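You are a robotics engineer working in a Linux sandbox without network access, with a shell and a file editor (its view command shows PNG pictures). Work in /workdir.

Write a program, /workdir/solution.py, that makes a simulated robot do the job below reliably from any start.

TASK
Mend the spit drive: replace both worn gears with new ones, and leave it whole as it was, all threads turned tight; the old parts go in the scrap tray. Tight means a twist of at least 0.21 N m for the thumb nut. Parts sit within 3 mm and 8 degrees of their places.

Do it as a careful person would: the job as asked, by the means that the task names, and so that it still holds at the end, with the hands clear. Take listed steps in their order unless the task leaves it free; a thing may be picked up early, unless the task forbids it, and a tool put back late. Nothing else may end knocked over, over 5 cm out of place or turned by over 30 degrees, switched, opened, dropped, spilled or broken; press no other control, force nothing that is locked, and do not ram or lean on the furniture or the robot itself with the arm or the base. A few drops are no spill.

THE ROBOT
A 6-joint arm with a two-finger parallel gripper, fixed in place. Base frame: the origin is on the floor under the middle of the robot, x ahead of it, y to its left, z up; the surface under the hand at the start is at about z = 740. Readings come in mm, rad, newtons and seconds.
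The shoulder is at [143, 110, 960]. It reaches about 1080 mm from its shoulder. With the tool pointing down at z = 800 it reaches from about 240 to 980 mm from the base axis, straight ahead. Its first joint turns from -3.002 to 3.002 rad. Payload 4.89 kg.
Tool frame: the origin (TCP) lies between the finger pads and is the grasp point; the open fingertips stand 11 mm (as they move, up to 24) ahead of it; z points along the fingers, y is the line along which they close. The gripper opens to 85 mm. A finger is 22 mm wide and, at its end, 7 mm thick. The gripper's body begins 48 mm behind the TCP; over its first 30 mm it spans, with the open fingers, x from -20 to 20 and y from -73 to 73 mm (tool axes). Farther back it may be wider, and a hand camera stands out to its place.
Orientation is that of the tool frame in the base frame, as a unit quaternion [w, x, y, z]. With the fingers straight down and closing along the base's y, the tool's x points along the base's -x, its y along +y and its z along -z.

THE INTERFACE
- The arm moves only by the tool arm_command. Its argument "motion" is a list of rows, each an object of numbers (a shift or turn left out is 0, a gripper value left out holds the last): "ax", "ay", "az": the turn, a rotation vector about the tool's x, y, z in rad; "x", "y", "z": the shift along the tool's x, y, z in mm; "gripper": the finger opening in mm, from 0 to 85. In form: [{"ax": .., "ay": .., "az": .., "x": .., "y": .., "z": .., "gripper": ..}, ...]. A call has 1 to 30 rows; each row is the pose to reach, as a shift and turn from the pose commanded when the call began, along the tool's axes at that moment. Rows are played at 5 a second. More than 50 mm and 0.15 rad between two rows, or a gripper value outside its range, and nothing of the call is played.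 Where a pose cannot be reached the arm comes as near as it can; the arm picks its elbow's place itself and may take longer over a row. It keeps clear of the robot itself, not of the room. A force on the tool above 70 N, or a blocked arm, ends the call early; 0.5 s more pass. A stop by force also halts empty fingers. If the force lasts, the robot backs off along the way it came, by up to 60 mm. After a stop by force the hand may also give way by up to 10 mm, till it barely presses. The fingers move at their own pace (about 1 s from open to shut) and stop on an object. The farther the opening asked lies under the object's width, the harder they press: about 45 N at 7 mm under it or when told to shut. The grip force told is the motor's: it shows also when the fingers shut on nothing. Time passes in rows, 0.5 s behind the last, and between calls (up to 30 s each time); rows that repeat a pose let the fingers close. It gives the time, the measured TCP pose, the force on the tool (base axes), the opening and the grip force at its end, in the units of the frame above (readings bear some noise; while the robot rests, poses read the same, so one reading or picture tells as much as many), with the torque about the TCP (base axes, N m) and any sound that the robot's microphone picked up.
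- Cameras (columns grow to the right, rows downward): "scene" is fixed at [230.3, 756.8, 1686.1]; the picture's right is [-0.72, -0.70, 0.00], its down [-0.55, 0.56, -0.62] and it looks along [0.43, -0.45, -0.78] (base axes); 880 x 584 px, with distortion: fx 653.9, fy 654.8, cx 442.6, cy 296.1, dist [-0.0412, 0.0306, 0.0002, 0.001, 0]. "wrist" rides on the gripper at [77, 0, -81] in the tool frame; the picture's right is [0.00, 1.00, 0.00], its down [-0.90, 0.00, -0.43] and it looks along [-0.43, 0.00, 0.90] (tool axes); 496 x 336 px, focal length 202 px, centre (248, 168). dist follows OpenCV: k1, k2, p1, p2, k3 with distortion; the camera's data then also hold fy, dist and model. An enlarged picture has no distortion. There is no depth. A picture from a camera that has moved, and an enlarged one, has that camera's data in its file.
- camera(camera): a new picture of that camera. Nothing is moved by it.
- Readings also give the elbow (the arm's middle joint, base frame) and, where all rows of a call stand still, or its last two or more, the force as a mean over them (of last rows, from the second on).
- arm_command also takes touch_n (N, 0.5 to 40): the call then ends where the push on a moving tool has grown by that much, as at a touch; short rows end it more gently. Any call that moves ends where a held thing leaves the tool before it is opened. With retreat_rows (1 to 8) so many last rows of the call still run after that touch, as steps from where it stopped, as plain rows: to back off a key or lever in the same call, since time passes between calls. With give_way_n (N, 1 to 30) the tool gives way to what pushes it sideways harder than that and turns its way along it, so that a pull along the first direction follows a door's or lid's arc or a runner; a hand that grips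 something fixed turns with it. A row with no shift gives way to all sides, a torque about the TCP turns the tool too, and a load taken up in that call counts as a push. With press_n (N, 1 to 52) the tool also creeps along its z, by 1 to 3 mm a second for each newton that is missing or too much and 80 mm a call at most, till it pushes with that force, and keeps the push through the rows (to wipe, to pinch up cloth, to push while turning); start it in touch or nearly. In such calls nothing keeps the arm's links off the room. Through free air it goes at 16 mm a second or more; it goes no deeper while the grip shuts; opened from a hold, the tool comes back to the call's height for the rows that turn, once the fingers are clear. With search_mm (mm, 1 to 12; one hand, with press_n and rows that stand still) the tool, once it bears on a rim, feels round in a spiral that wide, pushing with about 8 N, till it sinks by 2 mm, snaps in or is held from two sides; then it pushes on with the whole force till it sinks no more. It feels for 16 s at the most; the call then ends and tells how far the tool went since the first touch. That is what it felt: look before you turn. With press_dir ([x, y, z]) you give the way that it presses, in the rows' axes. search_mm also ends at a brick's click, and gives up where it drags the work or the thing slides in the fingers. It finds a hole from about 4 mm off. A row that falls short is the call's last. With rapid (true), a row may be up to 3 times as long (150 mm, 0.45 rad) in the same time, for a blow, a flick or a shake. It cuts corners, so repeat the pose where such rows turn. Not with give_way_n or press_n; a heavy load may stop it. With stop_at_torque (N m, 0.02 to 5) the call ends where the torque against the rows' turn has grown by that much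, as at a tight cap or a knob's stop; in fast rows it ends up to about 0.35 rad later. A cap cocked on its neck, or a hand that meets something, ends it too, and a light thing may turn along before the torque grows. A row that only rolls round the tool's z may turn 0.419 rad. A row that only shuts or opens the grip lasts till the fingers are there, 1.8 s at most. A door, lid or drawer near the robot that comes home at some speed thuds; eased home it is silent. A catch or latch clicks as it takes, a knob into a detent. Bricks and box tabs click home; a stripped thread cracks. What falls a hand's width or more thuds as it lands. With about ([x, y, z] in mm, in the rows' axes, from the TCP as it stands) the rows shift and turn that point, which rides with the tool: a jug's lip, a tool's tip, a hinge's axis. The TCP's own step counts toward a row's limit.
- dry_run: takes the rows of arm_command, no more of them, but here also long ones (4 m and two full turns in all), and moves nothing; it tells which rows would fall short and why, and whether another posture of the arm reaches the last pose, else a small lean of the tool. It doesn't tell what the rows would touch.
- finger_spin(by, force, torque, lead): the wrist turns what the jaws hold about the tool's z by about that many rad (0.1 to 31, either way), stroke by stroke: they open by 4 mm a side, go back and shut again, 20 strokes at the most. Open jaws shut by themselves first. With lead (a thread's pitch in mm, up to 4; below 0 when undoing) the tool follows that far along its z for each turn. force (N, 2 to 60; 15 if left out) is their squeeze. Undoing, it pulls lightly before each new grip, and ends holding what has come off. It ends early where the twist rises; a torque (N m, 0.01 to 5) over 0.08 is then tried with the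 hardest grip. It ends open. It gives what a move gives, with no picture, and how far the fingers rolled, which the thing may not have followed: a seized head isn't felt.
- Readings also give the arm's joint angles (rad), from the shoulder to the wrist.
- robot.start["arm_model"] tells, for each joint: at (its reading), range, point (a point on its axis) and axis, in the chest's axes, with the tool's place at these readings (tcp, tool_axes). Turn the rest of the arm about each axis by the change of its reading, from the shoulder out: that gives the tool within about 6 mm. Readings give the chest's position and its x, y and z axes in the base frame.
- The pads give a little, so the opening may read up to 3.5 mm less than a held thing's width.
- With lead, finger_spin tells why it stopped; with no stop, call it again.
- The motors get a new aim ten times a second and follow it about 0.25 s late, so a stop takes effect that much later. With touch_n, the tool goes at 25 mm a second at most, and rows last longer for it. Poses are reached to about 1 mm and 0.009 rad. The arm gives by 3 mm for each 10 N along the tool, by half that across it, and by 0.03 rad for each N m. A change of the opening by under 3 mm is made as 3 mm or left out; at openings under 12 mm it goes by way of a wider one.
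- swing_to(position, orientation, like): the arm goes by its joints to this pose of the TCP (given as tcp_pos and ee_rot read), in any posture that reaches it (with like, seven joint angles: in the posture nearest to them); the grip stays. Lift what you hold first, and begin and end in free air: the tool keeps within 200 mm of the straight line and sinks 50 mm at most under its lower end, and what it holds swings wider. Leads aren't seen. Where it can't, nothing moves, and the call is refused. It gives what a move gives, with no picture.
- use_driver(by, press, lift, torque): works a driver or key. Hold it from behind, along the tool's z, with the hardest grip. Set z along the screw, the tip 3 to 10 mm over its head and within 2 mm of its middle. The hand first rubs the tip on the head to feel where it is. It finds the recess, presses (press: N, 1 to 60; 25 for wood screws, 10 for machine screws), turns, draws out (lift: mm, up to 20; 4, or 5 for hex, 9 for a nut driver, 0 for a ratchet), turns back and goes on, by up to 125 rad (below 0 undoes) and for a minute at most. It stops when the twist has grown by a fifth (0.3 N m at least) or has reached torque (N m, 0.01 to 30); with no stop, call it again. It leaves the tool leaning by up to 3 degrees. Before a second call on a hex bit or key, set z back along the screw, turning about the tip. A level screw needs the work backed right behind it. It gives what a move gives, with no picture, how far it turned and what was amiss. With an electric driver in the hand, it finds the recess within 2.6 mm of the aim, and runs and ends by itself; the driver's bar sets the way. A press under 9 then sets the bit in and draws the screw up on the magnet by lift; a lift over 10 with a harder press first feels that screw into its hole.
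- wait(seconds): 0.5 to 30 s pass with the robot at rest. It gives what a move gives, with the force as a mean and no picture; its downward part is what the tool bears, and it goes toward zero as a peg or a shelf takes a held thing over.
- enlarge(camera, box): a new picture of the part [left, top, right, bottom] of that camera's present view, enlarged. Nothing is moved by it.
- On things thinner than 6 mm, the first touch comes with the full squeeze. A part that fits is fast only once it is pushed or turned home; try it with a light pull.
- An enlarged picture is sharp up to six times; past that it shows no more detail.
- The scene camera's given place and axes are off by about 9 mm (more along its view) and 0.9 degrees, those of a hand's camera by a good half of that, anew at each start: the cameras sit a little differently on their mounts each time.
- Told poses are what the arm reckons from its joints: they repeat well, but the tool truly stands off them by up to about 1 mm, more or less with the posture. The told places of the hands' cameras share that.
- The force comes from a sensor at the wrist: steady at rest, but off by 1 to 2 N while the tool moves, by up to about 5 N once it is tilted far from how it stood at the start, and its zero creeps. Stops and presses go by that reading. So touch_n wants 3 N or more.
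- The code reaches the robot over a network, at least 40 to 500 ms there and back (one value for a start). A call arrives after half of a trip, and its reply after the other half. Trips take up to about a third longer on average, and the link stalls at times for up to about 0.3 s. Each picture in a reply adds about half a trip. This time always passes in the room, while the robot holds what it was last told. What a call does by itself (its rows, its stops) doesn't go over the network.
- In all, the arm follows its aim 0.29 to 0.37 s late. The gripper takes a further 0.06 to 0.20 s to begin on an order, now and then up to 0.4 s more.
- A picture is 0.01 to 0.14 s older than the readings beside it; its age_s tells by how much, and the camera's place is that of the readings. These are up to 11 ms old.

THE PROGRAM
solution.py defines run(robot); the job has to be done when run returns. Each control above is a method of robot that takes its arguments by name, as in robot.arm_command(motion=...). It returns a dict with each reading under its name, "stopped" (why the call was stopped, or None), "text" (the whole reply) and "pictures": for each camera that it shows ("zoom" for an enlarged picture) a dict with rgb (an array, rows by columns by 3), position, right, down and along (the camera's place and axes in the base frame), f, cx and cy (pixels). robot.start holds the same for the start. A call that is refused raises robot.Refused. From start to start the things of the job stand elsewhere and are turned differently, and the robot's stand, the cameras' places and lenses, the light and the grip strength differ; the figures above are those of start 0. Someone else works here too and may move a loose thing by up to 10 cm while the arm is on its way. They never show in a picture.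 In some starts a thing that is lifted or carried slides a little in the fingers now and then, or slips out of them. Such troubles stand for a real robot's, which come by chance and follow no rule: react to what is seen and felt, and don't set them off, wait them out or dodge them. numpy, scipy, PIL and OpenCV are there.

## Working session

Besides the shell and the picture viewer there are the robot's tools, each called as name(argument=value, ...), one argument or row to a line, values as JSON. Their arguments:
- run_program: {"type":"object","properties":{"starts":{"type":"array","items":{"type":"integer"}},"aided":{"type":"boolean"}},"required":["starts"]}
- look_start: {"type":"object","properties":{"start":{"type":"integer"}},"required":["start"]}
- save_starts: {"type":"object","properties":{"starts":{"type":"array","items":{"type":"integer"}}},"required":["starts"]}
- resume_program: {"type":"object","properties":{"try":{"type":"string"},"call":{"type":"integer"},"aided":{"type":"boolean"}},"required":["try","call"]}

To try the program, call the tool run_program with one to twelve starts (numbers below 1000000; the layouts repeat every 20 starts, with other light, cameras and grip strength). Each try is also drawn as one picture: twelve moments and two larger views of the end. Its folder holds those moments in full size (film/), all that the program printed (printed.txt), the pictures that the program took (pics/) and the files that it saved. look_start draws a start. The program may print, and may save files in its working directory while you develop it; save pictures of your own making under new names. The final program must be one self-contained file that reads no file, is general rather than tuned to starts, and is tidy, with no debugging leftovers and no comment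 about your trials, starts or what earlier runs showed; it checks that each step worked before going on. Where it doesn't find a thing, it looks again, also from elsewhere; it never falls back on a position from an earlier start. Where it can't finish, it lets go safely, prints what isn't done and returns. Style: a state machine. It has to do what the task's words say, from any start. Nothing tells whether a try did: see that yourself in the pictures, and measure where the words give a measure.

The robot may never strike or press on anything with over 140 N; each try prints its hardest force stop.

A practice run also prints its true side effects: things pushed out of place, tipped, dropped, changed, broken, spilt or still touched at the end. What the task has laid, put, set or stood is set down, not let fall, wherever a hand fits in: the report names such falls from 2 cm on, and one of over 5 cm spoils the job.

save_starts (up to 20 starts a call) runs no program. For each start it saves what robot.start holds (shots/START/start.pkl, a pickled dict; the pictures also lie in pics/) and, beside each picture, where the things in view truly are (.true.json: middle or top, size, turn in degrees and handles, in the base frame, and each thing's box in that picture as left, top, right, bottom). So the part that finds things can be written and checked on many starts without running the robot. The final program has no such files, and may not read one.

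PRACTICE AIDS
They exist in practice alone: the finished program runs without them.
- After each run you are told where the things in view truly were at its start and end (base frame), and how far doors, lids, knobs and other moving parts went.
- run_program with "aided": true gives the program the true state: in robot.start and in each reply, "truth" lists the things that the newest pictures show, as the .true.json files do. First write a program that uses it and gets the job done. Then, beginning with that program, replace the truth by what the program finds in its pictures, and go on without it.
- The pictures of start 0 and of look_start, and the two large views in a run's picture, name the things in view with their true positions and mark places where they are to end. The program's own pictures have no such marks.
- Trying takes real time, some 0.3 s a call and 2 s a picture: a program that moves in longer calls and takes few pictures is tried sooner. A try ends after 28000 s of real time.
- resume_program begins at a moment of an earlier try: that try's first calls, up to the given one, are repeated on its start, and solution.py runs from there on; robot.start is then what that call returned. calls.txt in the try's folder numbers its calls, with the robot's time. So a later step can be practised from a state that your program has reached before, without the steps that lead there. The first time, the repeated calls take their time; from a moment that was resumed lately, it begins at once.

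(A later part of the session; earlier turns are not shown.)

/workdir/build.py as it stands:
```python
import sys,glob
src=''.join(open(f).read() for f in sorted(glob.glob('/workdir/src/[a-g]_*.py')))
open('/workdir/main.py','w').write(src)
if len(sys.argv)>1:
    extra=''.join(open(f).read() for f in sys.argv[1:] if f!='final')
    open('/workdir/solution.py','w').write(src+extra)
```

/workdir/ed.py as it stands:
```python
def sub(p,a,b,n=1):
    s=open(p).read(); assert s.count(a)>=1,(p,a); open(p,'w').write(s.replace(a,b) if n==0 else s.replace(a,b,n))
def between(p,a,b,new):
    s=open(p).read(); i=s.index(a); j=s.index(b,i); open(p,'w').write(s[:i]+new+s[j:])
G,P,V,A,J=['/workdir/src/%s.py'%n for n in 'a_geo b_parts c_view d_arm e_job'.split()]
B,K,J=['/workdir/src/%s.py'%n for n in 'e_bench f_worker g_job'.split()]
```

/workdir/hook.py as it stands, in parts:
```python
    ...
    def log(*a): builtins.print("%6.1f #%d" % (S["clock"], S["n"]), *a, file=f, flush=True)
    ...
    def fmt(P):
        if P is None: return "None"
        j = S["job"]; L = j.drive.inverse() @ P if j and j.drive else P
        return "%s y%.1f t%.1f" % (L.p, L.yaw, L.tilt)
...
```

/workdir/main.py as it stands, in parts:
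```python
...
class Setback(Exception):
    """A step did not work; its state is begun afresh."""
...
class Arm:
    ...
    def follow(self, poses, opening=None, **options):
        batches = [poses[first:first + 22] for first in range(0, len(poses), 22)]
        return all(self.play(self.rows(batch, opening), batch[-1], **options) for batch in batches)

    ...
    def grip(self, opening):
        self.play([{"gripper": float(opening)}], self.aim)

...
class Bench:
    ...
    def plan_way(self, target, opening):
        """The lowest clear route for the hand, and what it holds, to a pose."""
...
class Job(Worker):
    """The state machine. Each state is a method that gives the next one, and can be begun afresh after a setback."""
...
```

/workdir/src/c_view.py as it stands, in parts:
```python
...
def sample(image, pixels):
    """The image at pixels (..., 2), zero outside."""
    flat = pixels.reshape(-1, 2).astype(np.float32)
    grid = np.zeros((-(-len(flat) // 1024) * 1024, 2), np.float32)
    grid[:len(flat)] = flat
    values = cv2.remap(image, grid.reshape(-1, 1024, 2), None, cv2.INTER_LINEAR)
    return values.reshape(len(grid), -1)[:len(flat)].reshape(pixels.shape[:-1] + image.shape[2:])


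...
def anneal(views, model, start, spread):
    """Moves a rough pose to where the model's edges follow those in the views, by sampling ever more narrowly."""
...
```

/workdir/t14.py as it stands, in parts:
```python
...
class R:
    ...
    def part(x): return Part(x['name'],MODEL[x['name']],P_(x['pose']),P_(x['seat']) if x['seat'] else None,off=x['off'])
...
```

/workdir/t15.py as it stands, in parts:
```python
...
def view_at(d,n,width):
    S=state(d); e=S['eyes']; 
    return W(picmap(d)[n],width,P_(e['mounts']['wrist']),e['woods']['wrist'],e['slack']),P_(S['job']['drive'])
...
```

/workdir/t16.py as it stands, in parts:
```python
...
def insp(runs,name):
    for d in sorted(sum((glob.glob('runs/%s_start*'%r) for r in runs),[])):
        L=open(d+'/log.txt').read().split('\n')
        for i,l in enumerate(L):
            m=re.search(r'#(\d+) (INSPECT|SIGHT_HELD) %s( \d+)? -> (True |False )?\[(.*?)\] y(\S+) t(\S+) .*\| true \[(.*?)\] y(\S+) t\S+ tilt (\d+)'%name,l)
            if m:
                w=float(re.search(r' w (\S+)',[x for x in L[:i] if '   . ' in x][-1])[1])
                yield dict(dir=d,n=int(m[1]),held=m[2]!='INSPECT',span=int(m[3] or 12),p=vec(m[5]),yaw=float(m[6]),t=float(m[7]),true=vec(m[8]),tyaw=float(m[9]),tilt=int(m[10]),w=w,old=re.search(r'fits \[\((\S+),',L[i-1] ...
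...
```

```bash
cd /workdir && for s in 18 8; do echo == $s; grep -h "SCREW_ON\|finger\|torque\|SIGHT_HELD thumb\|INSPECT thumb nut 6" runs/021_start$s/log.txt | cut -c1-260; done; grep -n "SCREW_ON" -A28 runs/021_start18/log.txt | tail -29 | cut -c1-200
```

```text
== 18
 467.9 #194 SIGHT_HELD thumb nut -> [154.   -0.   79.4] y-90.1 t0.1 rel [ 0.4 -0.1 27.6] | true [153.9  -0.2  79.6] y-30.0 t0.0 tilt 0 cpu 0.1
 473.0 #196 SCREW_ON thumb nut
 484.1 #201    . arm_co 10 {'stop_at_torque': 0.12} [153.7   0.3  65.4] y-22.6 t0.2 F [2.4, 2.1, 3.3] Mz 0.04 w 29.7 
 491.8 #203    . arm_co 10 {'stop_at_torque': 0.12} [153.8   0.2  64.9] y-22.4 t0.2 F [0.3, 3.8, 2.7] Mz 0.02 w 29.7 
 500.3 #205    . arm_co 10 {'stop_at_torque': 0.12} [153.6   0.2  64.8] y-22.6 t0.2 F [-0.4, 4.5, 3.0] Mz 0.04 w 29.7 
 508.1 #207    . arm_co 10 {'stop_at_torque': 0.12} [153.7   0.2  65.4] y-22.7 t0.1 F [0.3, 0.1, 3.4] Mz 0.03 w 29.7 
 515.6 #209    . arm_co 10 {'stop_at_torque': 0.12} [153.6   0.2  65.1] y-22.7 t0.2 F [2.1, 1.8, 2.7] Mz 0.02 w 29.7 
 523.9 #211    . arm_co 10 {'stop_at_torque': 0.12} [153.7   0.   64.6] y-22.6 t0.1 F [1.9, 2.6, 2.2] Mz 0.04 w 29.1 
 532.2 #213    . arm_co 10 {'stop_at_torque': 0.12} [154.1  -0.2  65.2] y-22.4 t0.1 F [-0.8, 0.0, 3.7] Mz 0.04 w 29.1 
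 540.1 #215    . arm_co 10 {'stop_at_torque': 0.12} [154.3  -0.2  65.3] y-22.4 t0.0 F [-0.5, 0.2, 3.6] Mz 0.03 w 29.1 
 547.8 #217    . arm_co 10 {'stop_at_torque': 0.12} [154.1  -0.1  64.4] y-22.3 t0.1 F [-0.7, -0.1, 0.5] Mz 0.04 w 29.1 
 556.0 #219    . arm_co 19 {'stop_at_torque': 0.12} [154.1   0.   65. ] y67.7 t0.2 F [-0.6, -0.1, 0.7] Mz -0.08 w 27.9 ['stopped in row 14: the torque grew by the amount asked; the commanded pose is now the measured one']
 574.5 #221    . finger 0 {'by': 1.2, 'force': 25, 'torque': 0.45, 'lead': 1.15} [154.1  -0.1  64.9] y49.8 t0.6 F [-0.5, -0.1, 0.7] Mz 0.0 w 42.0 ['fingers rolled: 1.047', 'strokes: 3', 'stopped: the twist at the wrist rose to the torque asked for']
 577.2 #224 INSPECT thumb nut 6 -> True [154.2  -0.   37.1] y-2.4 t0.3 | true [153.9  -0.2  37.6] y-62.0 t0.0 tilt 0 cpu 0.1
 592.6 #232 SIGHT_HELD thumb nut -> [-153.7   -0.    79.9] y-90.4 t0.5 rel [ 0.2  0.  26.7] | true [-154.1   -0.2   80.6] y-1.0 t0.0 tilt 0 cpu 0.1
 597.7 #234 SCREW_ON thumb nut
 607.7 #239    . arm_co 10 {'stop_at_torque': 0.12} [-153.9    0.1   64.8] y-22.3 t0.2 F [-0.9, -0.4, 3.1] Mz 0.05 w 27.6 
 615.2 #241    . arm_co 10 {'stop_at_torque': 0.12} [-153.8    0.1   64.9] y-22.7 t0.2 F [-0.7, -0.5, 3.0] Mz 0.04 w 27.6 
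 622.5 #243    . arm_co 10 {'stop_at_torque': 0.12} [-153.8    0.    64.7] y-22.7 t0.1 F [0.0, -0.5, 0.3] Mz 0.04 w 27.6 
 629.9 #245    . arm_co 10 {'stop_at_torque': 0.12} [-154.1    0.    65.1] y-22.8 t0.1 F [-0.3, -0.4, 3.3] Mz 0.05 w 27.6 
 637.8 #247    . arm_co 10 {'stop_at_torque': 0.12} [-154.    -0.1   65.1] y-22.8 t0.1 F [-0.9, -0.5, 2.9] Mz 0.03 w 27.6 
 646.5 #249    . arm_co 10 {'stop_at_torque': 0.12} [-154.1    0.    64.8] y-22.6 t0.2 F [-0.8, -0.3, 3.1] Mz 0.04 w 27.6 
 653.8 #251    . arm_co 10 {'stop_at_torque': 0.12} [-153.8   -0.1   65.3] y-22.7 t0.1 F [-1.3, -0.9, 3.5] Mz 0.04 w 27.9 
 661.3 #253    . arm_co 10 {'stop_at_torque': 0.12} [-154.     0.1   65.3] y-22.6 t0.0 F [-0.7, -0.2, 3.5] Mz 0.04 w 27.9 
 668.8 #255    . arm_co 10 {'stop_at_torque': 0.12} [-154.    -0.1   65.2] y-22.4 t0.1 F [-0.4, 0.1, 3.0] Mz 0.02 w 27.9 
 676.6 #257    . arm_co 19 {'stop_at_torque': 0.12} [-154.     0.2   65.5] y63.5 t0.2 F [0.3, 0.6, 0.9] Mz -0.17 w 27.6 ['stopped in row 14: the torque grew by the amount asked; the commanded pose is now the measured one']
 692.7 #259    . finger 0 {'by': 1.2, 'force': 25, 'torque': 0.45, 'lead': 1.15} [-153.9    0.1   64.7] y92.2 t0.6 F [-0.6, -0.2, 0.6] Mz 0.01 w 42.0 ['fingers rolled: 0.14', 'strokes: 2', 'stopped: the twist at the wrist rose to the torque asked for']
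 695.4 #262 INSPECT thumb nut 6 -> True [-154.    -0.1   36.9] y9.5 t0.2 | true [-154.1   -0.2   37.6] y-21.0 t0.0 tilt 0 cpu 0.1
== 8
 527.1 #200 SIGHT_HELD thumb nut -> [154.2   0.4  79.6] y-106.0 t0.3 rel [-0.5 -0.2 27.3] | true [154.3   0.   80.7] y-16.0 t0.0 tilt 0 cpu 0.1
 532.8 #202 SCREW_ON thumb nut
 544.0 #207    . arm_co 10 {'stop_at_torque': 0.12} [153.6   0.4  65.1] y-22.6 t0.1 F [3.1, 3.3, 1.5] Mz 0.01 w 29.6 
 552.2 #209    . arm_co 10 {'stop_at_torque': 0.12} [153.6   0.3  65.1] y-22.6 t0.2 F [1.7, 4.1, 2.0] Mz 0.03 w 29.6 
 561.1 #211    . arm_co 10 {'stop_at_torque': 0.12} [153.7   0.5  65.2] y-22.6 t0.0 F [1.7, 4.6, 1.8] Mz 0.02 w 29.6 
 569.2 #213    . arm_co 10 {'stop_at_torque': 0.12} [153.7   0.2  65.1] y-22.4 t0.1 F [2.2, 3.1, 1.4] Mz 0.03 w 29.6 
 577.1 #215    . arm_co 10 {'stop_at_torque': 0.12} [153.8   0.3  65.2] y-22.4 t0.2 F [2.0, 4.4, 1.8] Mz 0.03 w 29.6 
 585.3 #217    . arm_co 10 {'stop_at_torque': 0.12} [154.    0.4  65. ] y-22.4 t0.2 F [-0.7, 3.1, 2.4] Mz 0.01 w 29.6 
 593.3 #219    . arm_co 10 {'stop_at_torque': 0.12} [154.    0.3  64.9] y-22.4 t0.1 F [-1.8, 3.3, 2.3] Mz 0.01 w 29.6 
 602.5 #221    . arm_co 10 {'stop_at_torque': 0.12} [153.7   0.3  65.2] y-22.4 t0.1 F [-1.4, 3.1, 2.5] Mz 0.01 w 29.6 
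 610.7 #223    . arm_co 10 {'stop_at_torque': 0.12} [153.4   0.2  65.5] y-22.6 t0.4 F [0.8, 3.4, 1.6] Mz 0.01 w 30.0 
 618.8 #225    . arm_co 19 {'stop_at_torque': 0.12} [154.1  -0.3  65. ] y64.7 t0.2 F [1.4, 1.2, -1.1] Mz -0.06 w 29.1 ['stopped in row 14: the torque grew by the amount asked; the commanded pose is now the measured one']
 635.8 #227    . finger 0 {'by': 1.2, 'force': 25, 'torque': 0.45, 'lead': 1.15} [154.1  -0.3  65.1] y75.3 t0.2 F [0.7, -0.2, -0.7] Mz -0.01 w 44.0 ['fingers rolled: 0.384', 'strokes: 2', 'stopped: the twist at the wrist rose to the torque asked for']
 638.8 #230 INSPECT thumb nut 6 -> True [154.2   0.2  36.9] y22.1 t0.3 | true [154.3   0.   37.7] y-38.0 t0.0 tilt 0 cpu 0.1
 654.0 #238 SIGHT_HELD thumb nut -> [-152.8    0.8   80.3] y-119.7 t0.5 rel [-0.6 -0.2 27.3] | true [-152.7    1.1   80.7] y-30.0 t0.0 tilt 0 cpu 0.1
 659.6 #240 SCREW_ON thumb nut
 670.6 #245    . arm_co 10 {'stop_at_torque': 0.12} [-154.2    0.4   65.1] y-22.4 t0.1 F [-0.9, 0.8, 1.8] Mz 0.02 w 29.6 
 678.3 #247    . arm_co 10 {'stop_at_torque': 0.12} [-153.4   -0.    65.1] y-22.4 t0.0 F [-1.1, -0.2, 1.5] Mz 0.02 w 29.6 
 686.1 #249    . arm_co 10 {'stop_at_torque': 0.12} [-153.9    0.2   64.8] y-22.3 t0.1 F [-0.5, -0.6, -0.9] Mz 0.02 w 29.6 
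 694.1 #251    . arm_co 10 {'stop_at_torque': 0.12} [-153.8    0.1   65.2] y-22.7 t0.2 F [-0.1, 0.7, 1.6] Mz 0.03 w 29.6 
 701.9 #253    . arm_co 10 {'stop_at_torque': 0.12} [-154.1    0.1   65.2] y-22.4 t0.1 F [-0.2, -0.2, 1.3] Mz 0.02 w 29.6 
 709.5 #255    . arm_co 10 {'stop_at_torque': 0.12} [-153.6   -0.1   65. ] y-22.4 t0.1 F [-1.0, -1.0, 1.0] Mz 0.02 w 29.6 
 718.0 #257    . arm_co 10 {'stop_at_torque': 0.12} [-153.9    0.1   65.1] y-22.9 t0.1 F [0.0, 0.5, 2.3] Mz 0.02 w 29.6 
 726.0 #259    . arm_co 10 {'stop_at_torque': 0.12} [-153.8    0.2   65.2] y-22.6 t0.1 F [0.3, -0.1, 1.5] Mz 0.02 w 29.6 
 733.6 #261    . arm_co 10 {'stop_at_torque': 0.12} [-154.1    0.1   65.3] y-22.6 t0.1 F [-0.4, -0.2, 2.2] Mz 0.02 w 29.6 
 741.9 #263    . arm_co 19 {'stop_at_torque': 0.12} [-154.     0.1   65.4] y63.4 t0.1 F [0.4, 0.0, -0.5] Mz -0.03 w 28.4 ['stopped in row 14: the torque grew by the amount asked; the commanded pose is now the measured one']
 758.7 #265    . finger 0 {'by': 1.2, 'force': 25, 'torque': 0.45, 'lead': 1.15} [-154.1    0.6   64.9] y92.7 t0.5 F [0.1, 0.6, -0.6] Mz -0.01 w 42.0 ['fingers rolled: 0.122', 'strokes: 2', 'stopped: the twist at the wrist rose to the torque asked for']
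 761.7 #268 INSPECT thumb nut 6 -> True [-153.7   -0.1   36.8] y-6.0 t0.3 | true [-153.7    0.1   37.7] y-66.0 t0.0 tilt 0 cpu 0.1
304: 597.7 #234 SCREW_ON thumb nut
305- 599.1 #235    . arm_co 1  [-154.5   -0.3   69.5] y96.8 t0.6 F [-0.6, -0.4, 0.7] Mz 0.03 w 43.2 
306- 600.4 #236    . arm_co 2  [-154.5   -0.2   69.6] y96.7 t0.1 F [-0.5, -0.3, 0.8] Mz 0.03 w 43.2 
307- 601.4 #237    . arm_co 1 {'touch_n': 6} [-154.     0.    66.5] y96.7 t0.1 F [-0.7, -0.2, 0.9] Mz 0.0 w 43.2 
308- 604.9 #238    . arm_co 8  [-154.2    0.1   65.4] y-157.7 t0.3 F [-0.5, -0.5, 0.9] Mz 0.05 w 27.6 
309- 607.7 #239    . arm_co 10 {'stop_at_torque': 0.12} [-153.9    0.1   64.8] y-22.3 t0.2 F [-0.9, -0.4, 3.1] Mz 0.05 w 27.6 
310- 612.4 #240    . arm_co 13  [-154.1    0.1   65.7] y-157.4 t0.1 F [-0.1, -0.1, 0.5] Mz 0.06 w 27.6 
311- 615.2 #241    . arm_co 10 {'stop_at_torque': 0.12} [-153.8    0.1   64.9] y-22.7 t0.2 F [-0.7, -0.5, 3.0] Mz 0.04 w 27.6 
312- 619.7 #242    . arm_co 13  [-154.1    0.    65.5] y-157.4 t0.2 F [0.2, -0.3, 0.7] Mz 0.03 w 27.6 
313- 622.5 #243    . arm_co 10 {'stop_at_torque': 0.12} [-153.8    0.    64.7] y-22.7 t0.1 F [0.0, -0.5, 0.3] Mz 0.04 w 27.6 
314- 627.0 #244    . arm_co 13  [-153.8    0.3   65.8] y-157.4 t0.0 F [-0.1, 0.0, 0.5] Mz 0.02 w 27.6 
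315- 629.9 #245    . arm_co 10 {'stop_at_torque': 0.12} [-154.1    0.    65.1] y-22.8 t0.1 F [-0.3, -0.4, 3.3] Mz 0.05 w 27.6 
316- 634.5 #246    . arm_co 13  [-154.1    0.    65.9] y-157.6 t0.3 F [0.2, -0.4, 0.6] Mz 0.01 w 27.6 
317- 637.8 #247    . arm_co 10 {'stop_at_torque': 0.12} [-154.    -0.1   65.1] y-22.8 t0.1 F [-0.9, -0.5, 2.9] Mz 0.03 w 27.6 
318- 642.4 #248    . arm_co 13  [-153.9    0.    65.5] y-157.3 t0.3 F [0.2, -0.2, 0.6] Mz -0.01 w 27.6 
319- 646.5 #249    . arm_co 10 {'stop_at_torque': 0.12} [-154.1    0.    64.8] y-22.6 t0.2 F [-0.8, -0.3, 3.1] Mz 0.04 w 27.6 
320- 650.9 #250    . arm_co 13  [-154.1   -0.1   66.2] y-157.6 t0.2 F [-0.3, -0.4, 0.5] Mz 0.04 w 27.9 
321- 653.8 #251    . arm_co 10 {'stop_at_torque': 0.12} [-153.8   -0.1   65.3] y-22.7 t0.1 F [-1.3, -0.9, 3.5] Mz 0.04 w 27.9 
322- 658.4 #252    . arm_co 13  [-154.     0.1   65.9] y-157.3 t0.0 F [0.7, 0.1, 0.8] Mz 0.03 w 27.9 
323- 661.3 #253    . arm_co 10 {'stop_at_torque': 0.12} [-154.     0.1   65.3] y-22.6 t0.0 F [-0.7, -0.2, 3.5] Mz 0.04 w 27.9 
324- 665.9 #254    . arm_co 13  [-154.4   -0.2   65.8] y-157.3 t0.2 F [-0.3, -0.2, 0.9] Mz 0.0 w 27.9 
325- 668.8 #255    . arm_co 10 {'stop_at_torque': 0.12} [-154.    -0.1   65.2] y-22.4 t0.1 F [-0.4, 0.1, 3.0] Mz 0.02 w 27.9 
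326- 673.2 #256    . arm_co 13  [-154.1    0.1   66. ] y-157.5 t0.1 F [0.6, 0.3, 0.8] Mz 0.01 w 27.9 
327- 676.6 #257    . arm_co 19 {'stop_at_torque': 0.12} [-154.     0.2   65.5] y63.5 t0.2 F [0.3, 0.6, 0.9] Mz -0.17 w 27.6 ['stopped in row 14: the torque grew by the amount asked; the commanded pose
328- 679.5 #258    . arm_co 5  [-154.     0.    64.7] y109.2 t0.2 F [0.7, -0.7, 0.7] Mz -0.06 w 27.6 
329- 692.7 #259    . finger 0 {'by': 1.2, 'force': 25, 'torque': 0.45, 'lead': 1.15} [-153.9    0.1   64.7] y92.2 t0.6 F [-0.6, -0.2, 0.6] Mz 0.01 w 42.0 ['fingers rolled: 0.14', 'strokes: 2', 'stoppe
330- 693.7 #260    . arm_co 1  [-153.9    0.1   64.6] y92.2 t0.6 F [-0.7, -0.3, 0.7] Mz 0.01 w 42.0 
331- 695.4 #261    . arm_co 4  [-153.8    0.   108.9] y92.2 t0.3 F [-0.5, -0.3, -0.2] Mz -0.01 w 42.0 
332- 695.4 #262       fits [(0.99, 0.55), (0.16, 0.55)]
```

```bash
cd /workdir && python3 - <<'EOF'
from ed import *
sub(V,"grid = np.zeros((-(-len(flat) // 1024) * 1024, 2), np.float32)","grid = np.zeros(((len(flat) // 1024 + 1) * 1024, 2), np.float32)")
EOF
cat > exp4.py <<'EOF'


def _exp():
    import random
    plan = {}
    def setup(j):
        if plan: return
        random.seed(int(j.robot.start["pictures"]["scene"]["f"] * 1000) + SEED)
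        slots = [("thumb nut", 0), ("thumb nut", 1), ("cover", 0), ("worn gear", 0), ("new gear", 0), ("worn gear", 1), ("new gear", 1), ("cover", 1), ("thumb nut", 2), ("thumb nut", 3), ("crank", 0), ("crank", 1)]
        plan["slots"] = {s: (random.random() < 0.3, random.uniform(0.15, 1)) for s in random.sample([s for s in slots if s[0] in KINDS], COUNT)}
        plan["n"] = {}; plan["armed"] = None
        print("drops", {"%s%d" % k: ("lift" if v[0] else "carry") + " %.1f" % v[1] for k, v in plan["slots"].items()})
    def drop(j):
        log("DROP", j.held.name, fmt(j.arm.aim @ j.held.grip)); plan["armed"] = None
        j.arm.grip(j.held.width + 8); j.arm.grip(0)
        raise Setback("injected slip of the " + j.held.name)
    oldl, oldt = Job.lift, Job.travel
    def lift(j, part, height):
        setup(j)
        if not plan.get("busy"):
            k = plan["n"].get(part.name, 0); plan["n"][part.name] = k + 1
            plan["armed"] = plan["slots"].pop((part.name, k), None)
        if plan["armed"] and plan["armed"][0]:
            oldl(j, part, height * plan["armed"][1]); plan["n"][part.name] -= 1; drop(j)
        oldl(j, part, height)
    def travel(j, target, opening=None):
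        if j.held and plan.get("armed"):
            route = j.plan_way(target, j.arm.width)
            poses = [p for leg in zip((j.arm.aim,) + route, route) for p in j.arm.between(*leg, 30)]
            j.arm.follow(poses[:max(1, round(len(poses) * plan["armed"][1]))]); plan["n"][j.held.name] -= 1; drop(j)
        oldt(j, target, opening)
    olds = Job.set_upright
    def upright(j, part):
        plan["busy"] = True
        try: olds(j, part)
        finally: plan["busy"] = False
    Job.lift, Job.travel, Job.set_upright = lift, travel, upright
_exp()
EOF
printf '\nSEED, COUNT, KINDS = 0, 2, ("thumb nut", "cover", "worn gear", "new gear")\n' > cfg.py
python3 build.py hook.py cfg.py exp4.py && python3 -c "import solution"
```

```text
(no output)
```

run_program(
  starts=[21,22,24,25,26,27,29,30,31,32],
  aided=true,
)

```text
start 21: the program ran to its end; ended at 1173 s after 475 calls; force stops 0; side effects: none; picture: runs/022_start21/film.png
truly, at the start (base frame, mm): spit gear middle [735.0, 355.0, 770.0], turned -90.0 degrees; spit gear middle [735.0, 271.0, 770.0], turned -90.0 degrees; spit gear middle [735.0, 187.0, 770.0], turned -90.0 degrees; idler gear middle [578.0, 437.0, 752.0], turned 6.0 degrees; idler gear middle [876.0, 427.0, 752.0], turned -129.0 degrees; drive cover middle [735.0, 250.0, 787.0], turned -90.0 degrees; thumb nut middle [735.0, 404.0, 785.0], turned -90.0 degrees; thumb nut middle [735.0, 96.0, 785.0], turned -90.0 degrees; hand crank middle [711.0, 139.0, 814.0], turned -75.0 degrees; scrap tray top [700.0, -55.0, 744.0], turned -90.0 degrees
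truly, at the end (base frame, mm): spit gear middle [735.0, 355.0, 770.0], turned -90.0 degrees; spit gear middle [735.0, 271.0, 770.0], turned -90.0 degrees; spit gear middle [735.0, 187.0, 770.0], turned -90.0 degrees; idler gear middle [578.0, 437.0, 752.0], turned 6.0 degrees; idler gear middle [735.0, 229.0, 760.0], turned -135.0 degrees; crank gear middle [735.0, 145.0, 773.0], turned -78.0 degrees; drive cover middle [566.0, 189.0, 753.0], turned -90.0 degrees; thumb nut middle [664.0, 470.0, 748.0], turned -112.0 degrees; thumb nut middle [584.0, -111.0, 748.0], turned -110.0 degrees; hand crank middle [558.0, -38.0, 762.0], turned -75.0 degrees; worn gear middle [712.0, 218.0, 770.0], turned -57.0 degrees; worn gear middle [700.0, -83.0, 756.0], turned -67.0 degrees; scrap tray top [700.0, -55.0, 744.0], turned -90.0 degrees; scrap tray middle [700.0, -55.0, 755.0], turned -90.0 degrees; leaflet middle [927.0, 131.0, 873.0], turned -97.0 degrees
86 drops {'new gear1': 'carry 0.7', 'worn gear1': 'carry 0.2'}
384 Setback while trying to fit the new gears: injected slip of the new gear
409 Setback while trying to fit the new gears: the new gear is not in the fingers
562 Setback while trying to put the worn gears in the tray: injected slip of the worn gear
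699 Setback while trying to put the worn gears in the tray: the worn gear is not in the fingers
883 Setback while trying to put the worn gears in the tray: the worn gear is not in the fingers
974 Setback while trying to put the worn gears in the tray: the worn gear is not in the fingers
1017 Setback while trying to put the worn gears in the tray: the worn gear is not in the fingers
1072 Setback while trying to put the worn gears in the tray: the worn gear is not in the fingers
1112 Setback while trying to put the worn gears in the tray: the worn gear is not in the fingers
1166 Setback while trying to put the worn gears in the tray: the worn gear is not in the fingers
1173 Not done: could not put the worn gears in the tray. Not in its final place: crank, cover, thumb nut, thumb nut, worn gear, new gear.

start 22: the program ran to its end; ended at 765 s after 321 calls; force stops 0; side effects: none; picture: runs/022_start22/film.png
truly, at the start (base frame, mm): spit gear middle [685.0, 405.0, 770.0], turned -90.0 degrees; spit gear middle [685.0, 321.0, 770.0], turned -90.0 degrees; spit gear middle [685.0, 237.0, 770.0], turned -90.0 degrees; idler gear middle [776.0, 354.0, 752.0], turned 48.0 degrees; idler gear middle [597.0, 601.0, 752.0], turned -34.0 degrees; crank gear middle [684.0, 195.0, 773.0], turned -75.0 degrees; drive cover middle [685.0, 300.0, 787.0], turned -90.0 degrees; thumb nut middle [685.0, 454.0, 785.0], turned -90.0 degrees; thumb nut middle [685.0, 146.0, 785.0], turned -90.0 degrees; hand crank middle [661.0, 189.0, 814.0], turned -75.0 degrees; scrap tray top [635.0, 65.0, 744.0], turned 140.0 degrees; scrap tray middle [635.0, 65.0, 755.0], turned 140.0 degrees
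truly, at the end (base frame, mm): spit gear middle [685.0, 405.0, 770.0], turned -90.0 degrees; spit gear middle [685.0, 321.0, 770.0], turned -90.0 degrees; spit gear middle [685.0, 237.0, 770.0], turned -90.0 degrees; crank gear middle [684.0, 195.0, 773.0], turned -77.0 degrees; drive cover middle [685.0, 300.0, 787.0], turned -90.0 degrees; thumb nut middle [685.0, 454.0, 785.0], turned -150.0 degrees; thumb nut middle [685.0, 146.0, 785.0], turned 162.0 degrees; hand crank middle [661.0, 189.0, 814.0], turned -74.0 degrees; worn gear middle [615.0, 83.0, 756.0], turned -68.0 degrees; worn gear middle [656.0, 48.0, 756.0], turned -67.0 degrees; scrap tray top [635.0, 65.0, 744.0], turned 140.0 degrees; scrap tray middle [635.0, 65.0, 755.0], turned 140.0 degrees
72 drops {'thumb nut2': 'lift 0.3', 'new gear1': 'carry 0.2'}
394 Setback while trying to fit the new gears: injected slip of the new gear
472 Setback while trying to tighten the thumb nuts: injected slip of the thumb nut
765 The spit drive is mended.

start 24: the program ran to its end; ended at 812 s after 345 calls; force stops 0; side effects: none; picture: runs/022_start24/film.png
truly, at the start (base frame, mm): spit gear middle [635.0, 605.0, 770.0], turned -90.0 degrees; spit gear middle [635.0, 521.0, 770.0], turned -90.0 degrees; spit gear middle [635.0, 437.0, 770.0], turned -90.0 degrees; idler gear middle [714.0, 647.0, 752.0], turned -125.0 degrees; idler gear middle [467.0, 602.0, 752.0], turned -171.0 degrees; crank gear middle [634.0, 395.0, 773.0], turned -75.0 degrees; drive cover middle [635.0, 500.0, 787.0], turned -90.0 degrees; thumb nut middle [635.0, 654.0, 785.0], turned -90.0 degrees; thumb nut middle [635.0, 346.0, 785.0], turned -90.0 degrees; hand crank middle [611.0,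 389.0, 814.0], turned -75.0 degrees; scrap tray top [600.0, 195.0, 744.0], turned -90.0 degrees; scrap tray middle [600.0, 195.0, 755.0], turned -90.0 degrees
truly, at the end (base frame, mm): spit gear middle [635.0, 605.0, 770.0], turned -90.0 degrees; spit gear middle [635.0, 521.0, 770.0], turned -90.0 degrees; spit gear middle [635.0, 437.0, 770.0], turned -89.0 degrees; crank gear middle [634.0, 395.0, 773.0], turned -76.0 degrees; drive cover middle [635.0, 501.0, 787.0], turned -90.0 degrees; thumb nut middle [635.0, 654.0, 785.0], turned -149.0 degrees; thumb nut middle [635.0, 346.0, 785.0], turned -138.0 degrees; hand crank middle [611.0, 387.0, 813.0], turned -72.0 degrees; worn gear middle [597.0, 222.0, 756.0], turned -178.0 degrees; worn gear middle [599.0, 168.0, 756.0], turned -68.0 degrees; scrap tray top [600.0, 195.0, 744.0], turned -90.0 degrees; scrap tray middle [600.0, 195.0, 755.0], turned -90.0 degrees
70 drops {'worn gear1': 'carry 0.7', 'thumb nut2': 'lift 0.9'}
388 Setback while trying to put the worn gears in the tray: injected slip of the worn gear
446 Setback while trying to fit the new gears: the new gear is not in the fingers
524 Setback while trying to tighten the thumb nuts: injected slip of the thumb nut
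812 The spit drive is mended.

start 25: the program ran to its end; ended at 702 s after 321 calls; force stops 0; side effects: none; picture: runs/022_start25/film.png
truly, at the start (base frame, mm): spit gear middle [685.0, 355.0, 770.0], turned -90.0 degrees; spit gear middle [685.0, 271.0, 770.0], turned -90.0 degrees; spit gear middle [685.0, 187.0, 770.0], turned -90.0 degrees; idler gear middle [740.0, 449.0, 752.0], turned 102.0 degrees; idler gear middle [762.0, 298.0, 752.0], turned -170.0 degrees; crank gear middle [684.0, 145.0, 773.0], turned -75.0 degrees; drive cover middle [685.0, 250.0, 787.0], turned -90.0 degrees; thumb nut middle [685.0, 404.0, 785.0], turned -90.0 degrees; thumb nut middle [685.0, 96.0, 785.0], turned -90.0 degrees; hand crank middle [661.0, 139.0, 814.0], turned -75.0 degrees; scrap tray top [650.0, -55.0, 744.0], turned -90.0 degrees; scrap tray middle [650.0, -55.0, 755.0], turned -90.0 degrees
truly, at the end (base frame, mm): spit gear middle [685.0, 355.0, 770.0], turned -90.0 degrees; spit gear middle [685.0, 271.0, 770.0], turned -90.0 degrees; spit gear middle [685.0, 187.0, 770.0], turned -90.0 degrees; idler gear middle [740.0, 449.0, 752.0], turned 102.0 degrees; idler gear middle [685.0, 229.0, 760.0], turned -163.0 degrees; crank gear middle [685.0, 145.0, 773.0], turned -76.0 degrees; drive cover middle [555.0, 250.0, 753.0], turned -90.0 degrees; thumb nut middle [615.0, 470.0, 748.0], turned -112.0 degrees; thumb nut middle [455.0, 270.0, 748.0], turned -22.0 degrees; hand crank middle [507.0, 23.0, 762.0], turned -75.0 degrees; worn gear middle [662.0, 218.0, 769.0], turned -77.0 degrees; worn gear middle [652.0, -82.0, 756.0], turned -67.0 degrees; scrap tray top [650.0, -55.0, 744.0], turned -90.0 degrees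; scrap tray middle [650.0, -55.0, 755.0], turned -90.0 degrees
69 drops {'worn gear1': 'carry 0.2', 'thumb nut0': 'carry 0.8'}
171 Setback while trying to undo the thumb nuts: injected slip of the thumb nut
445 Setback while trying to put the worn gears in the tray: injected slip of the worn gear
468 Setback while trying to put the worn gears in the tray: the worn gear is not in the fingers
506 Setback while trying to put the worn gears in the tray: the worn gear is not in the fingers
547 Setback while trying to put the worn gears in the tray: the worn gear is not in the fingers
574 Setback while trying to put the worn gears in the tray: the worn gear is not in the fingers
600 Setback while trying to put the worn gears in the tray: the worn gear is not in the fingers
650 Setback while trying to put the worn gears in the tray: the worn gear is not in the fingers
695 Setback while trying to put the worn gears in the tray: the worn gear is not in the fingers
702 Not done: could not put the worn gears in the tray. Not in its final place: crank, cover, thumb nut, thumb nut, worn gear, new gear.

start 26: the program ran to its end; ended at 608 s after 238 calls; force stops 0; side effects: none; picture: runs/022_start26/film.png
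truly, at the start (base frame, mm): spit gear middle [877.0, -162.0, 770.0], turned -135.0 degrees; spit gear middle [818.0, -222.0, 770.0], turned -135.0 degrees; spit gear middle [758.0, -281.0, 770.0], turned -135.0 degrees; idler gear middle [804.0, -51.0, 752.0], turned 32.0 degrees; idler gear middle [913.0, 40.0, 752.0], turned -109.0 degrees; drive cover middle [803.0, -237.0, 787.0], turned -135.0 degrees; thumb nut middle [912.0, -128.0, 785.0], turned -135.0 degrees; thumb nut middle [694.0, -345.0, 785.0], turned -135.0 degrees; hand crank middle [707.0, -299.0, 814.0], turned -120.0 degrees; scrap tray top [562.0, -428.0, 744.0], turned -135.0 degrees
truly, at the end (base frame, mm): spit gear middle [877.0, -162.0, 770.0], turned -135.0 degrees; spit gear middle [818.0, -222.0, 770.0], turned -135.0 degrees; spit gear middle [758.0, -281.0, 770.0], turned -135.0 degrees; idler gear middle [804.0, -51.0, 752.0], turned 32.0 degrees; idler gear middle [913.0, 40.0, 752.0], turned -109.0 degrees; crank gear middle [729.0, -311.0, 773.0], turned -122.0 degrees; drive cover middle [597.0, -202.0, 753.0], turned -135.0 degrees; thumb nut middle [809.0, 38.0, 748.0], turned -157.0 degrees; thumb nut middle [499.0, -159.0, 748.0], turned -157.0 degrees; hand crank middle [432.0, -357.0, 762.0], turned -120.0 degrees; worn gear middle [847.0, -192.0, 760.0], turned -120.0 degrees; worn gear middle [704.0, -301.0, 776.0], turned -124.0 degrees; scrap tray top [562.0, -428.0, 744.0], turned -135.0 degrees; scrap tray middle [562.0, -428.0, 755.0], turned -135.0 degrees; leaflet middle [1015.0, -283.0, 873.0], turned -128.0 degrees
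72 drops {'worn gear0': 'carry 0.3', 'thumb nut2': 'carry 0.7'}
325 Setback while trying to put the worn gears in the tray: injected slip of the worn gear
376 Setback while trying to put the worn gears in the tray: the worn gear is not in the fingers
443 Setback while trying to put the worn gears in the tray: the worn gear is not in the fingers
480 Setback while trying to put the worn gears in the tray: the worn gear is not in the fingers
509 Setback while trying to put the worn gears in the tray: the worn gear is not in the fingers
542 Setback while trying to put the worn gears in the tray: the worn gear is not in the fingers
571 Setback while trying to put the worn gears in the tray: the worn gear is not in the fingers
602 Setback while trying to put the worn gears in the tray: the worn gear is not in the fingers
608 Not done: could not put the worn gears in the tray. Not in its final place: crank, cover, thumb nut, thumb nut, worn gear, worn gear, new gear, new gear.

start 27: the program ran to its end; ended at 962 s after 438 calls; force stops 0; side effects: none; picture: runs/022_start27/film.png
truly, at the start (base frame, mm): spit gear middle [685.0, 505.0, 770.0], turned -90.0 degrees; spit gear middle [685.0, 421.0, 770.0], turned -90.0 degrees; spit gear middle [685.0, 337.0, 770.0], turned -90.0 degrees; idler gear middle [550.0, 610.0, 752.0], turned 26.0 degrees; idler gear middle [727.0, 669.0, 752.0], turned -80.0 degrees; drive cover middle [685.0, 400.0, 787.0], turned -90.0 degrees; thumb nut middle [685.0, 554.0, 785.0], turned -90.0 degrees; thumb nut middle [685.0, 246.0, 785.0], turned -90.0 degrees; hand crank middle [661.0, 289.0, 814.0], turned -75.0 degrees; scrap tray top [650.0, 95.0, 744.0], turned -90.0 degrees
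truly, at the end (base frame, mm): spit gear middle [685.0, 505.0, 771.0], turned -90.0 degrees; spit gear middle [685.0, 421.0, 771.0], turned -90.0 degrees; spit gear middle [685.0, 337.0, 770.0], turned -89.0 degrees; drive cover middle [686.0, 400.0, 787.0], turned -90.0 degrees; thumb nut middle [685.0, 246.0, 785.0], turned -81.0 degrees; thumb nut middle [685.0, 554.0, 785.0], turned -167.0 degrees; hand crank middle [662.0, 290.0, 814.0], turned -77.0 degrees; worn gear middle [651.0, 121.0, 756.0], turned -68.0 degrees; worn gear middle [651.0, 69.0, 756.0], turned -68.0 degrees; scrap tray top [650.0, 95.0, 744.0], turned -90.0 degrees; scrap tray middle [650.0, 95.0, 755.0], turned -90.0 degrees
86 drops {'thumb nut0': 'carry 1.0', 'thumb nut1': 'carry 0.5'}
191 Setback while trying to undo the thumb nuts: injected slip of the thumb nut
557 Setback while trying to tighten the thumb nuts: injected slip of the thumb nut
962 The spit drive is mended.

start 29: the program ran to its end; ended at 787 s after 328 calls; force stops 0; side effects: none; picture: runs/022_start29/film.png
truly, at the start (base frame, mm): spit gear middle [685.0, 455.0, 770.0], turned -90.0 degrees; spit gear middle [685.0, 371.0, 770.0], turned -90.0 degrees; spit gear middle [685.0, 287.0, 770.0], turned -90.0 degrees; idler gear middle [606.0, 564.0, 752.0], turned -27.0 degrees; idler gear middle [432.0, 356.0, 752.0], turned 3.0 degrees; crank gear middle [684.0, 245.0, 773.0], turned -75.0 degrees; drive cover middle [685.0, 350.0, 787.0], turned -90.0 degrees; thumb nut middle [685.0, 504.0, 785.0], turned -90.0 degrees; thumb nut middle [685.0, 196.0, 785.0], turned -90.0 degrees; hand crank middle [661.0, 239.0, 814.0], turned -75.0 degrees; scrap tray top [650.0, 45.0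, 744.0], turned -90.0 degrees; scrap tray middle [650.0, 45.0, 755.0], turned -90.0 degrees
truly, at the end (base frame, mm): spit gear middle [685.0, 455.0, 770.0], turned -90.0 degrees; spit gear middle [685.0, 371.0, 770.0], turned -90.0 degrees; spit gear middle [685.0, 287.0, 770.0], turned -90.0 degrees; idler gear middle [606.0, 564.0, 752.0], turned -27.0 degrees; idler gear middle [432.0, 356.0, 752.0], turned 3.0 degrees; crank gear middle [685.0, 245.0, 773.0], turned -77.0 degrees; drive cover middle [496.0, 290.0, 753.0], turned -115.0 degrees; thumb nut middle [515.0, 529.0, 748.0], turned -112.0 degrees; thumb nut middle [536.0, 10.0, 748.0], turned -112.0 degrees; hand crank middle [507.0, 82.0, 762.0], turned -75.0 degrees; worn gear middle [685.0, 413.0, 760.0], turned -75.0 degrees; worn gear middle [642.0, 51.0, 758.0], turned -144.0 degrees; scrap tray top [650.0, 45.0, 744.0], turned -90.0 degrees; scrap tray middle [650.0, 45.0, 755.0], turned -90.0 degrees
70 drops {'thumb nut3': 'lift 0.7', 'worn gear0': 'carry 0.8'}
307 Setback while trying to put the worn gears in the tray: injected slip of the worn gear
383 Setback while trying to put the worn gears in the tray: the worn gear is not in the fingers
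458 Setback while trying to put the worn gears in the tray: the worn gear is not in the fingers
489 Setback while trying to put the worn gears in the tray: the worn gear is not in the fingers
578 Setback while trying to put the worn gears in the tray: the worn gear is not in the fingers
727 Setback while trying to put the worn gears in the tray: the worn gear is not in the fingers
754 Setback while trying to put the worn gears in the tray: the worn gear is not in the fingers
782 Setback while trying to put the worn gears in the tray: the worn gear is not in the fingers
788 Not done: could not put the worn gears in the tray. Not in its final place: crank, cover, thumb nut, thumb nut, worn gear, worn gear, new gear, new gear.

start 30: the program ran to its end; ended at 943 s after 413 calls; force stops 0; side effects: none; picture: runs/022_start30/film.png
truly, at the start (base frame, mm): spit gear middle [685.0, 455.0, 770.0], turned -90.0 degrees; spit gear middle [685.0, 371.0, 770.0], turned -90.0 degrees; spit gear middle [685.0, 287.0, 770.0], turned -90.0 degrees; idler gear middle [554.0, 465.0, 752.0], turned 109.0 degrees; idler gear middle [613.0, 607.0, 752.0], turned 157.0 degrees; crank gear middle [684.0, 245.0, 773.0], turned -75.0 degrees; drive cover middle [685.0, 350.0, 787.0], turned -90.0 degrees; thumb nut middle [685.0, 504.0, 785.0], turned -90.0 degrees; thumb nut middle [685.0, 196.0, 785.0], turned -90.0 degrees; hand crank middle [661.0, 239.0, 814.0], turned -75.0 degrees; scrap tray top [650.0, 45.0, 744.0], turned -90.0 degrees; scrap tray middle [650.0, 45.0, 755.0], turned -90.0 degrees
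truly, at the end (base frame, mm): spit gear middle [685.0, 455.0, 770.0], turned -90.0 degrees; spit gear middle [685.0, 371.0, 770.0], turned -90.0 degrees; spit gear middle [685.0, 287.0, 770.0], turned -90.0 degrees; idler gear middle [685.0, 329.0, 760.0], turned 105.0 degrees; idler gear middle [613.0, 607.0, 752.0], turned 157.0 degrees; crank gear middle [685.0, 245.0, 773.0], turned -78.0 degrees; drive cover middle [475.0, 210.0, 753.0], turned -90.0 degrees; thumb nut middle [589.0, 379.0, 751.0], turned -118.0 degrees; thumb nut middle [563.0, 30.0, 748.0], turned -92.0 degrees; hand crank middle [427.0, 422.0, 762.0], turned -75.0 degrees; worn gear middle [661.0, 343.0, 771.0], turned -80.0 degrees; worn gear middle [651.0, 16.0, 756.0], turned -68.0 degrees; scrap tray top [650.0, 45.0, 744.0], turned -90.0 degrees; scrap tray middle [650.0, 45.0, 755.0], turned -90.0 degrees
73 drops {'worn gear1': 'carry 0.2', 'thumb nut0': 'carry 0.8'}
179 Setback while trying to undo the thumb nuts: injected slip of the thumb nut
391 Setback while trying to put the worn gears in the tray: injected slip of the worn gear
469 Setback while trying to put the worn gears in the tray: the worn gear is not in the fingers
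526 Setback while trying to put the worn gears in the tray: the worn gear is nowhere to be seen
603 Setback while trying to put the worn gears in the tray: the worn gear is nowhere to be seen
669 Setback while trying to put the worn gears in the tray: the worn gear is nowhere to be seen
782 Setback while trying to put the worn gears in the tray: the worn gear is nowhere to be seen
865 Setback while trying to put the worn gears in the tray: the worn gear is nowhere to be seen
936 Setback while trying to put the worn gears in the tray: the worn gear is nowhere to be seen
942 Not done: could not put the worn gears in the tray. Not in its final place: crank, cover, thumb nut, thumb nut, worn gear, new gear.

start 31: the program ran to its end; ended at 1283 s after 529 calls; force stops 0; side effects: none; picture: runs/022_start31/film.png
truly, at the start (base frame, mm): spit gear middle [635.0, 405.0, 770.0], turned -90.0 degrees; spit gear middle [635.0, 321.0, 770.0], turned -90.0 degrees; spit gear middle [635.0, 237.0, 770.0], turned -90.0 degrees; idler gear middle [506.0, 199.0, 752.0], turned 72.0 degrees; idler gear middle [623.0, 579.0, 752.0], turned -57.0 degrees; drive cover middle [635.0, 300.0, 787.0], turned -90.0 degrees; thumb nut middle [635.0, 454.0, 785.0], turned -90.0 degrees; thumb nut middle [635.0, 146.0, 785.0], turned -90.0 degrees; hand crank middle [611.0, 189.0, 814.0], turned -75.0 degrees; scrap tray top [589.0, 66.0, 744.0], turned 155.0 degrees
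truly, at the end (base frame, mm): spit gear middle [635.0, 405.0, 770.0], turned -90.0 degrees; spit gear middle [635.0, 321.0, 770.0], turned -90.0 degrees; spit gear middle [635.0, 237.0, 770.0], turned -90.0 degrees; idler gear middle [635.0, 279.0, 760.0], turned 75.0 degrees; idler gear middle [623.0, 579.0, 752.0], turned -57.0 degrees; crank gear middle [635.0, 195.0, 773.0], turned -78.0 degrees; drive cover middle [506.0, 460.0, 753.0], turned -90.0 degrees; thumb nut middle [405.0, 461.0, 748.0], turned -112.0 degrees; thumb nut middle [565.0, -40.0, 748.0], turned 15.0 degrees; hand crank middle [437.0, 112.0, 762.0], turned -75.0 degrees; worn gear middle [616.0, 56.0, 756.0], turned -68.0 degrees; scrap tray top [589.0, 66.0, 744.0], turned 155.0 degrees; scrap tray middle [589.0, 66.0, 755.0], turned 155.0 degrees
70 drops {'worn gear1': 'carry 0.2', 'thumb nut0': 'carry 0.8'}
176 Setback while trying to undo the thumb nuts: injected slip of the thumb nut
415 Setback while trying to put the worn gears in the tray: the held part slipped out
576 Setback while trying to put the worn gears in the tray: the worn gear is nowhere to be seen
718 Setback while trying to put the worn gears in the tray: the worn gear is nowhere to be seen
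861 Setback while trying to put the worn gears in the tray: the worn gear is nowhere to be seen
1008 Setback while trying to put the worn gears in the tray: the worn gear is nowhere to be seen
1138 Setback while trying to put the worn gears in the tray: the worn gear is not in the fingers
1164 Setback while trying to put the worn gears in the tray: the worn gear is not in the fingers
1276 Setback while trying to put the worn gears in the tray: the worn gear is not in the fingers
1283 Not done: could not put the worn gears in the tray. Not in its final place: crank, cover, thumb nut, thumb nut, worn gear, new gear.

start 32: the program ran to its end; ended at 746 s after 331 calls; force stops 0; side effects: none; picture: runs/022_start32/film.png
truly, at the start (base frame, mm): spit gear middle [735.0, 455.0, 770.0], turned -90.0 degrees; spit gear middle [735.0, 371.0, 770.0], turned -90.0 degrees; spit gear middle [735.0, 287.0, 770.0], turned -90.0 degrees; idler gear middle [463.0, 641.0, 752.0], turned 76.0 degrees; idler gear middle [637.0, 607.0, 752.0], turned -66.0 degrees; crank gear middle [734.0, 245.0, 773.0], turned -75.0 degrees; drive cover middle [735.0, 350.0, 787.0], turned -90.0 degrees; thumb nut middle [735.0, 504.0, 785.0], turned -90.0 degrees; thumb nut middle [735.0, 196.0, 785.0], turned -90.0 degrees; hand crank middle [711.0, 239.0, 814.0], turned -75.0 degrees; scrap tray top [607.0, 234.0, 744.0], turned -129.0 degrees; scrap tray middle [607.0, 234.0, 755.0], turned -129.0 degrees
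truly, at the end (base frame, mm): spit gear middle [735.0, 455.0, 770.0], turned -90.0 degrees; spit gear middle [735.0, 371.0, 770.0], turned -90.0 degrees; spit gear middle [735.0, 287.0, 770.0], turned -90.0 degrees; crank gear middle [735.0, 245.0, 773.0], turned -76.0 degrees; drive cover middle [736.0, 350.0, 787.0], turned -90.0 degrees; thumb nut middle [735.0, 504.0, 785.0], turned -145.0 degrees; thumb nut middle [735.0, 196.0, 785.0], turned -146.0 degrees; hand crank middle [713.0, 239.0, 814.0], turned -74.0 degrees; worn gear middle [632.0, 255.0, 756.0], turned -60.0 degrees; worn gear middle [606.0, 208.0, 756.0], turned -61.0 degrees; scrap tray top [618.0, 228.0, 744.0], turned -121.0 degrees; scrap tray middle [618.0, 228.0, 755.0], turned -121.0 degrees
70 drops {'thumb nut0': 'carry 0.9', 'cover1': 'carry 0.4'}
172 Setback while trying to undo the thumb nuts: injected slip of the thumb nut
437 Setback while trying to put the cover back: injected slip of the cover
746 The spit drive is mended.
```

```bash
cd /workdir && cat > lg.sh <<'EOF'
#!/bin/bash
# lg.sh run start from to [all]
f=runs/$1_start$2/log.txt
awk -v a=$3 -v b=$4 '$1+0>=a && $1+0<=b' $f | { if [ -n "$5" ]; then cat; else grep -v "   \. \|fits \|ON_TABLE\|FREE_SPOT\|RECOVER\|SET_UPRIGHT\|^ *[0-9.]* #[0-9]* HUNT\|GRASP"; fi; } | sed 's/array(//g; s/ cpu [0-9.]*//; s/  */ /g; s/Setback while trying to //' | cut -c1-${W:-190}
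EOF
chmod +x lg.sh; ./lg.sh 022 25 440 510; ./lg.sh 022 25 455 470 all | grep "  \. \| \. "
```

```text
 442.1 #202 DROP worn gear [22. -7.8 83. ] y16.7 t0.0
 445.0 #204 PRINT put the worn gears in the tray: injected slip of the worn gear
 448.9 #208 SPOTS worn gear -> [[55.2, 44.5, 43.3]), [125.2, -50.3, 26.3]), [ 50.2, -50.4, 27.7])]
 451.8 #210 guesses [(0.51, 72), (0.51, 72), (0.49, 72), (0.31, 98), (0.29, 99), (0.29, 99)]
 456.1 #212 anyhow fit 0.50 shown 0.44 [65.8 43.2 19.5] y-90.7 t72.6
 456.1 #212 EXAMINE worn gear -> at [55.2 44.5 43.3] True [65.8 43.2 19.7] y-90.7 t72.6 | true [ 32.2 -22.7 1.8] y12.9 t0.0 tilt 49
 456.1 #213 PLAN_RESCUE worn gear -> [67.7 78.8 38.7] y103.3 t34.7 w 15.4 euler [ 13.3 -30.9 16.4] room 6.7
 468.1 #217 PRINT put the worn gears in the tray: the worn gear is not in the fingers
 474.1 #221 SPOTS worn gear -> [[ 64.8, 126.8, 10. ]), [127.4, 46.8, 42.7]), [108.8, 130.7, 10. ])]
 476.9 #223 guesses [(0.49, 114), (0.48, 114), (0.42, 66), (0.23, 66), (0.23, 66), (0.15, 134)]
 481.4 #225 anyhow fit 0.13 shown 0.44 [ 32.7 133.7 21.6] y-56.5 t130.8
 481.4 #225 EXAMINE worn gear -> at [ 64.8 126.8 10. ] False [65.8 43.2 19.7] y-90.7 t72.6 | true [ 32.2 -22.7 1.8] y12.9 t0.0 tilt 49
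 488.4 #227 guesses [(0.5, 73), (0.37, 74), (0.36, 108), (0.3, 98), (0.27, 79), (0.23, 72)]
 493.1 #229 anyhow fit 0.49 shown 0.46 [146.3 42.1 18.8] y-119.4 t73.6
 493.1 #229 EXAMINE worn gear -> at [127.4 46.8 42.7] True [146.3 42.1 19.5] y-119.4 t73.6 | true [ 32.2 -22.7 1.8] y12.9 t0.0 tilt 49
 493.1 #230 PLAN_RESCUE worn gear -> [147.5 75.3 41.1] y94.1 t24.2 w 15.4 euler [ 4.1 -23.4 6.3] room 12.5
 506.0 #234 PRINT put the worn gears in the tray: the worn gear is not in the fingers
 456.1 #211 . arm_co 12 [ 55.3 44.7 128.5] y52.0 t0.2 F [0.2, -0.2, -0.6] Mz 0.02 w 84.8 
 461.8 #214 . arm_co 10 [ 74.8 103.7 75.6] y103.1 t34.6 F [2.0, -0.7, -1.2] Mz 0.02 w 24.4 
 463.5 #215 . arm_co 5 [71.3 92. 58.5] y103.1 t34.5 F [1.8, -1.1, -0.9] Mz -0.03 w 24.4 
 466.6 #216 . arm_co 12 {'touch_n': 6} [67.5 79.2 38.8] y103.1 t34.5 F [1.8, -0.9, -0.8] Mz -0.02 w 24.4 
 468.1 #217 . arm_co 1 [67.6 79.3 38.7] y103.3 t34.9 F [1.6, -1.0, -0.9] Mz -0.02 w 0.0 
 469.7 #218 . arm_co 1 [67.6 79.3 38.8] y103.3 t34.9 F [1.6, -0.9, -0.9] Mz -0.01 w 30.0 
```

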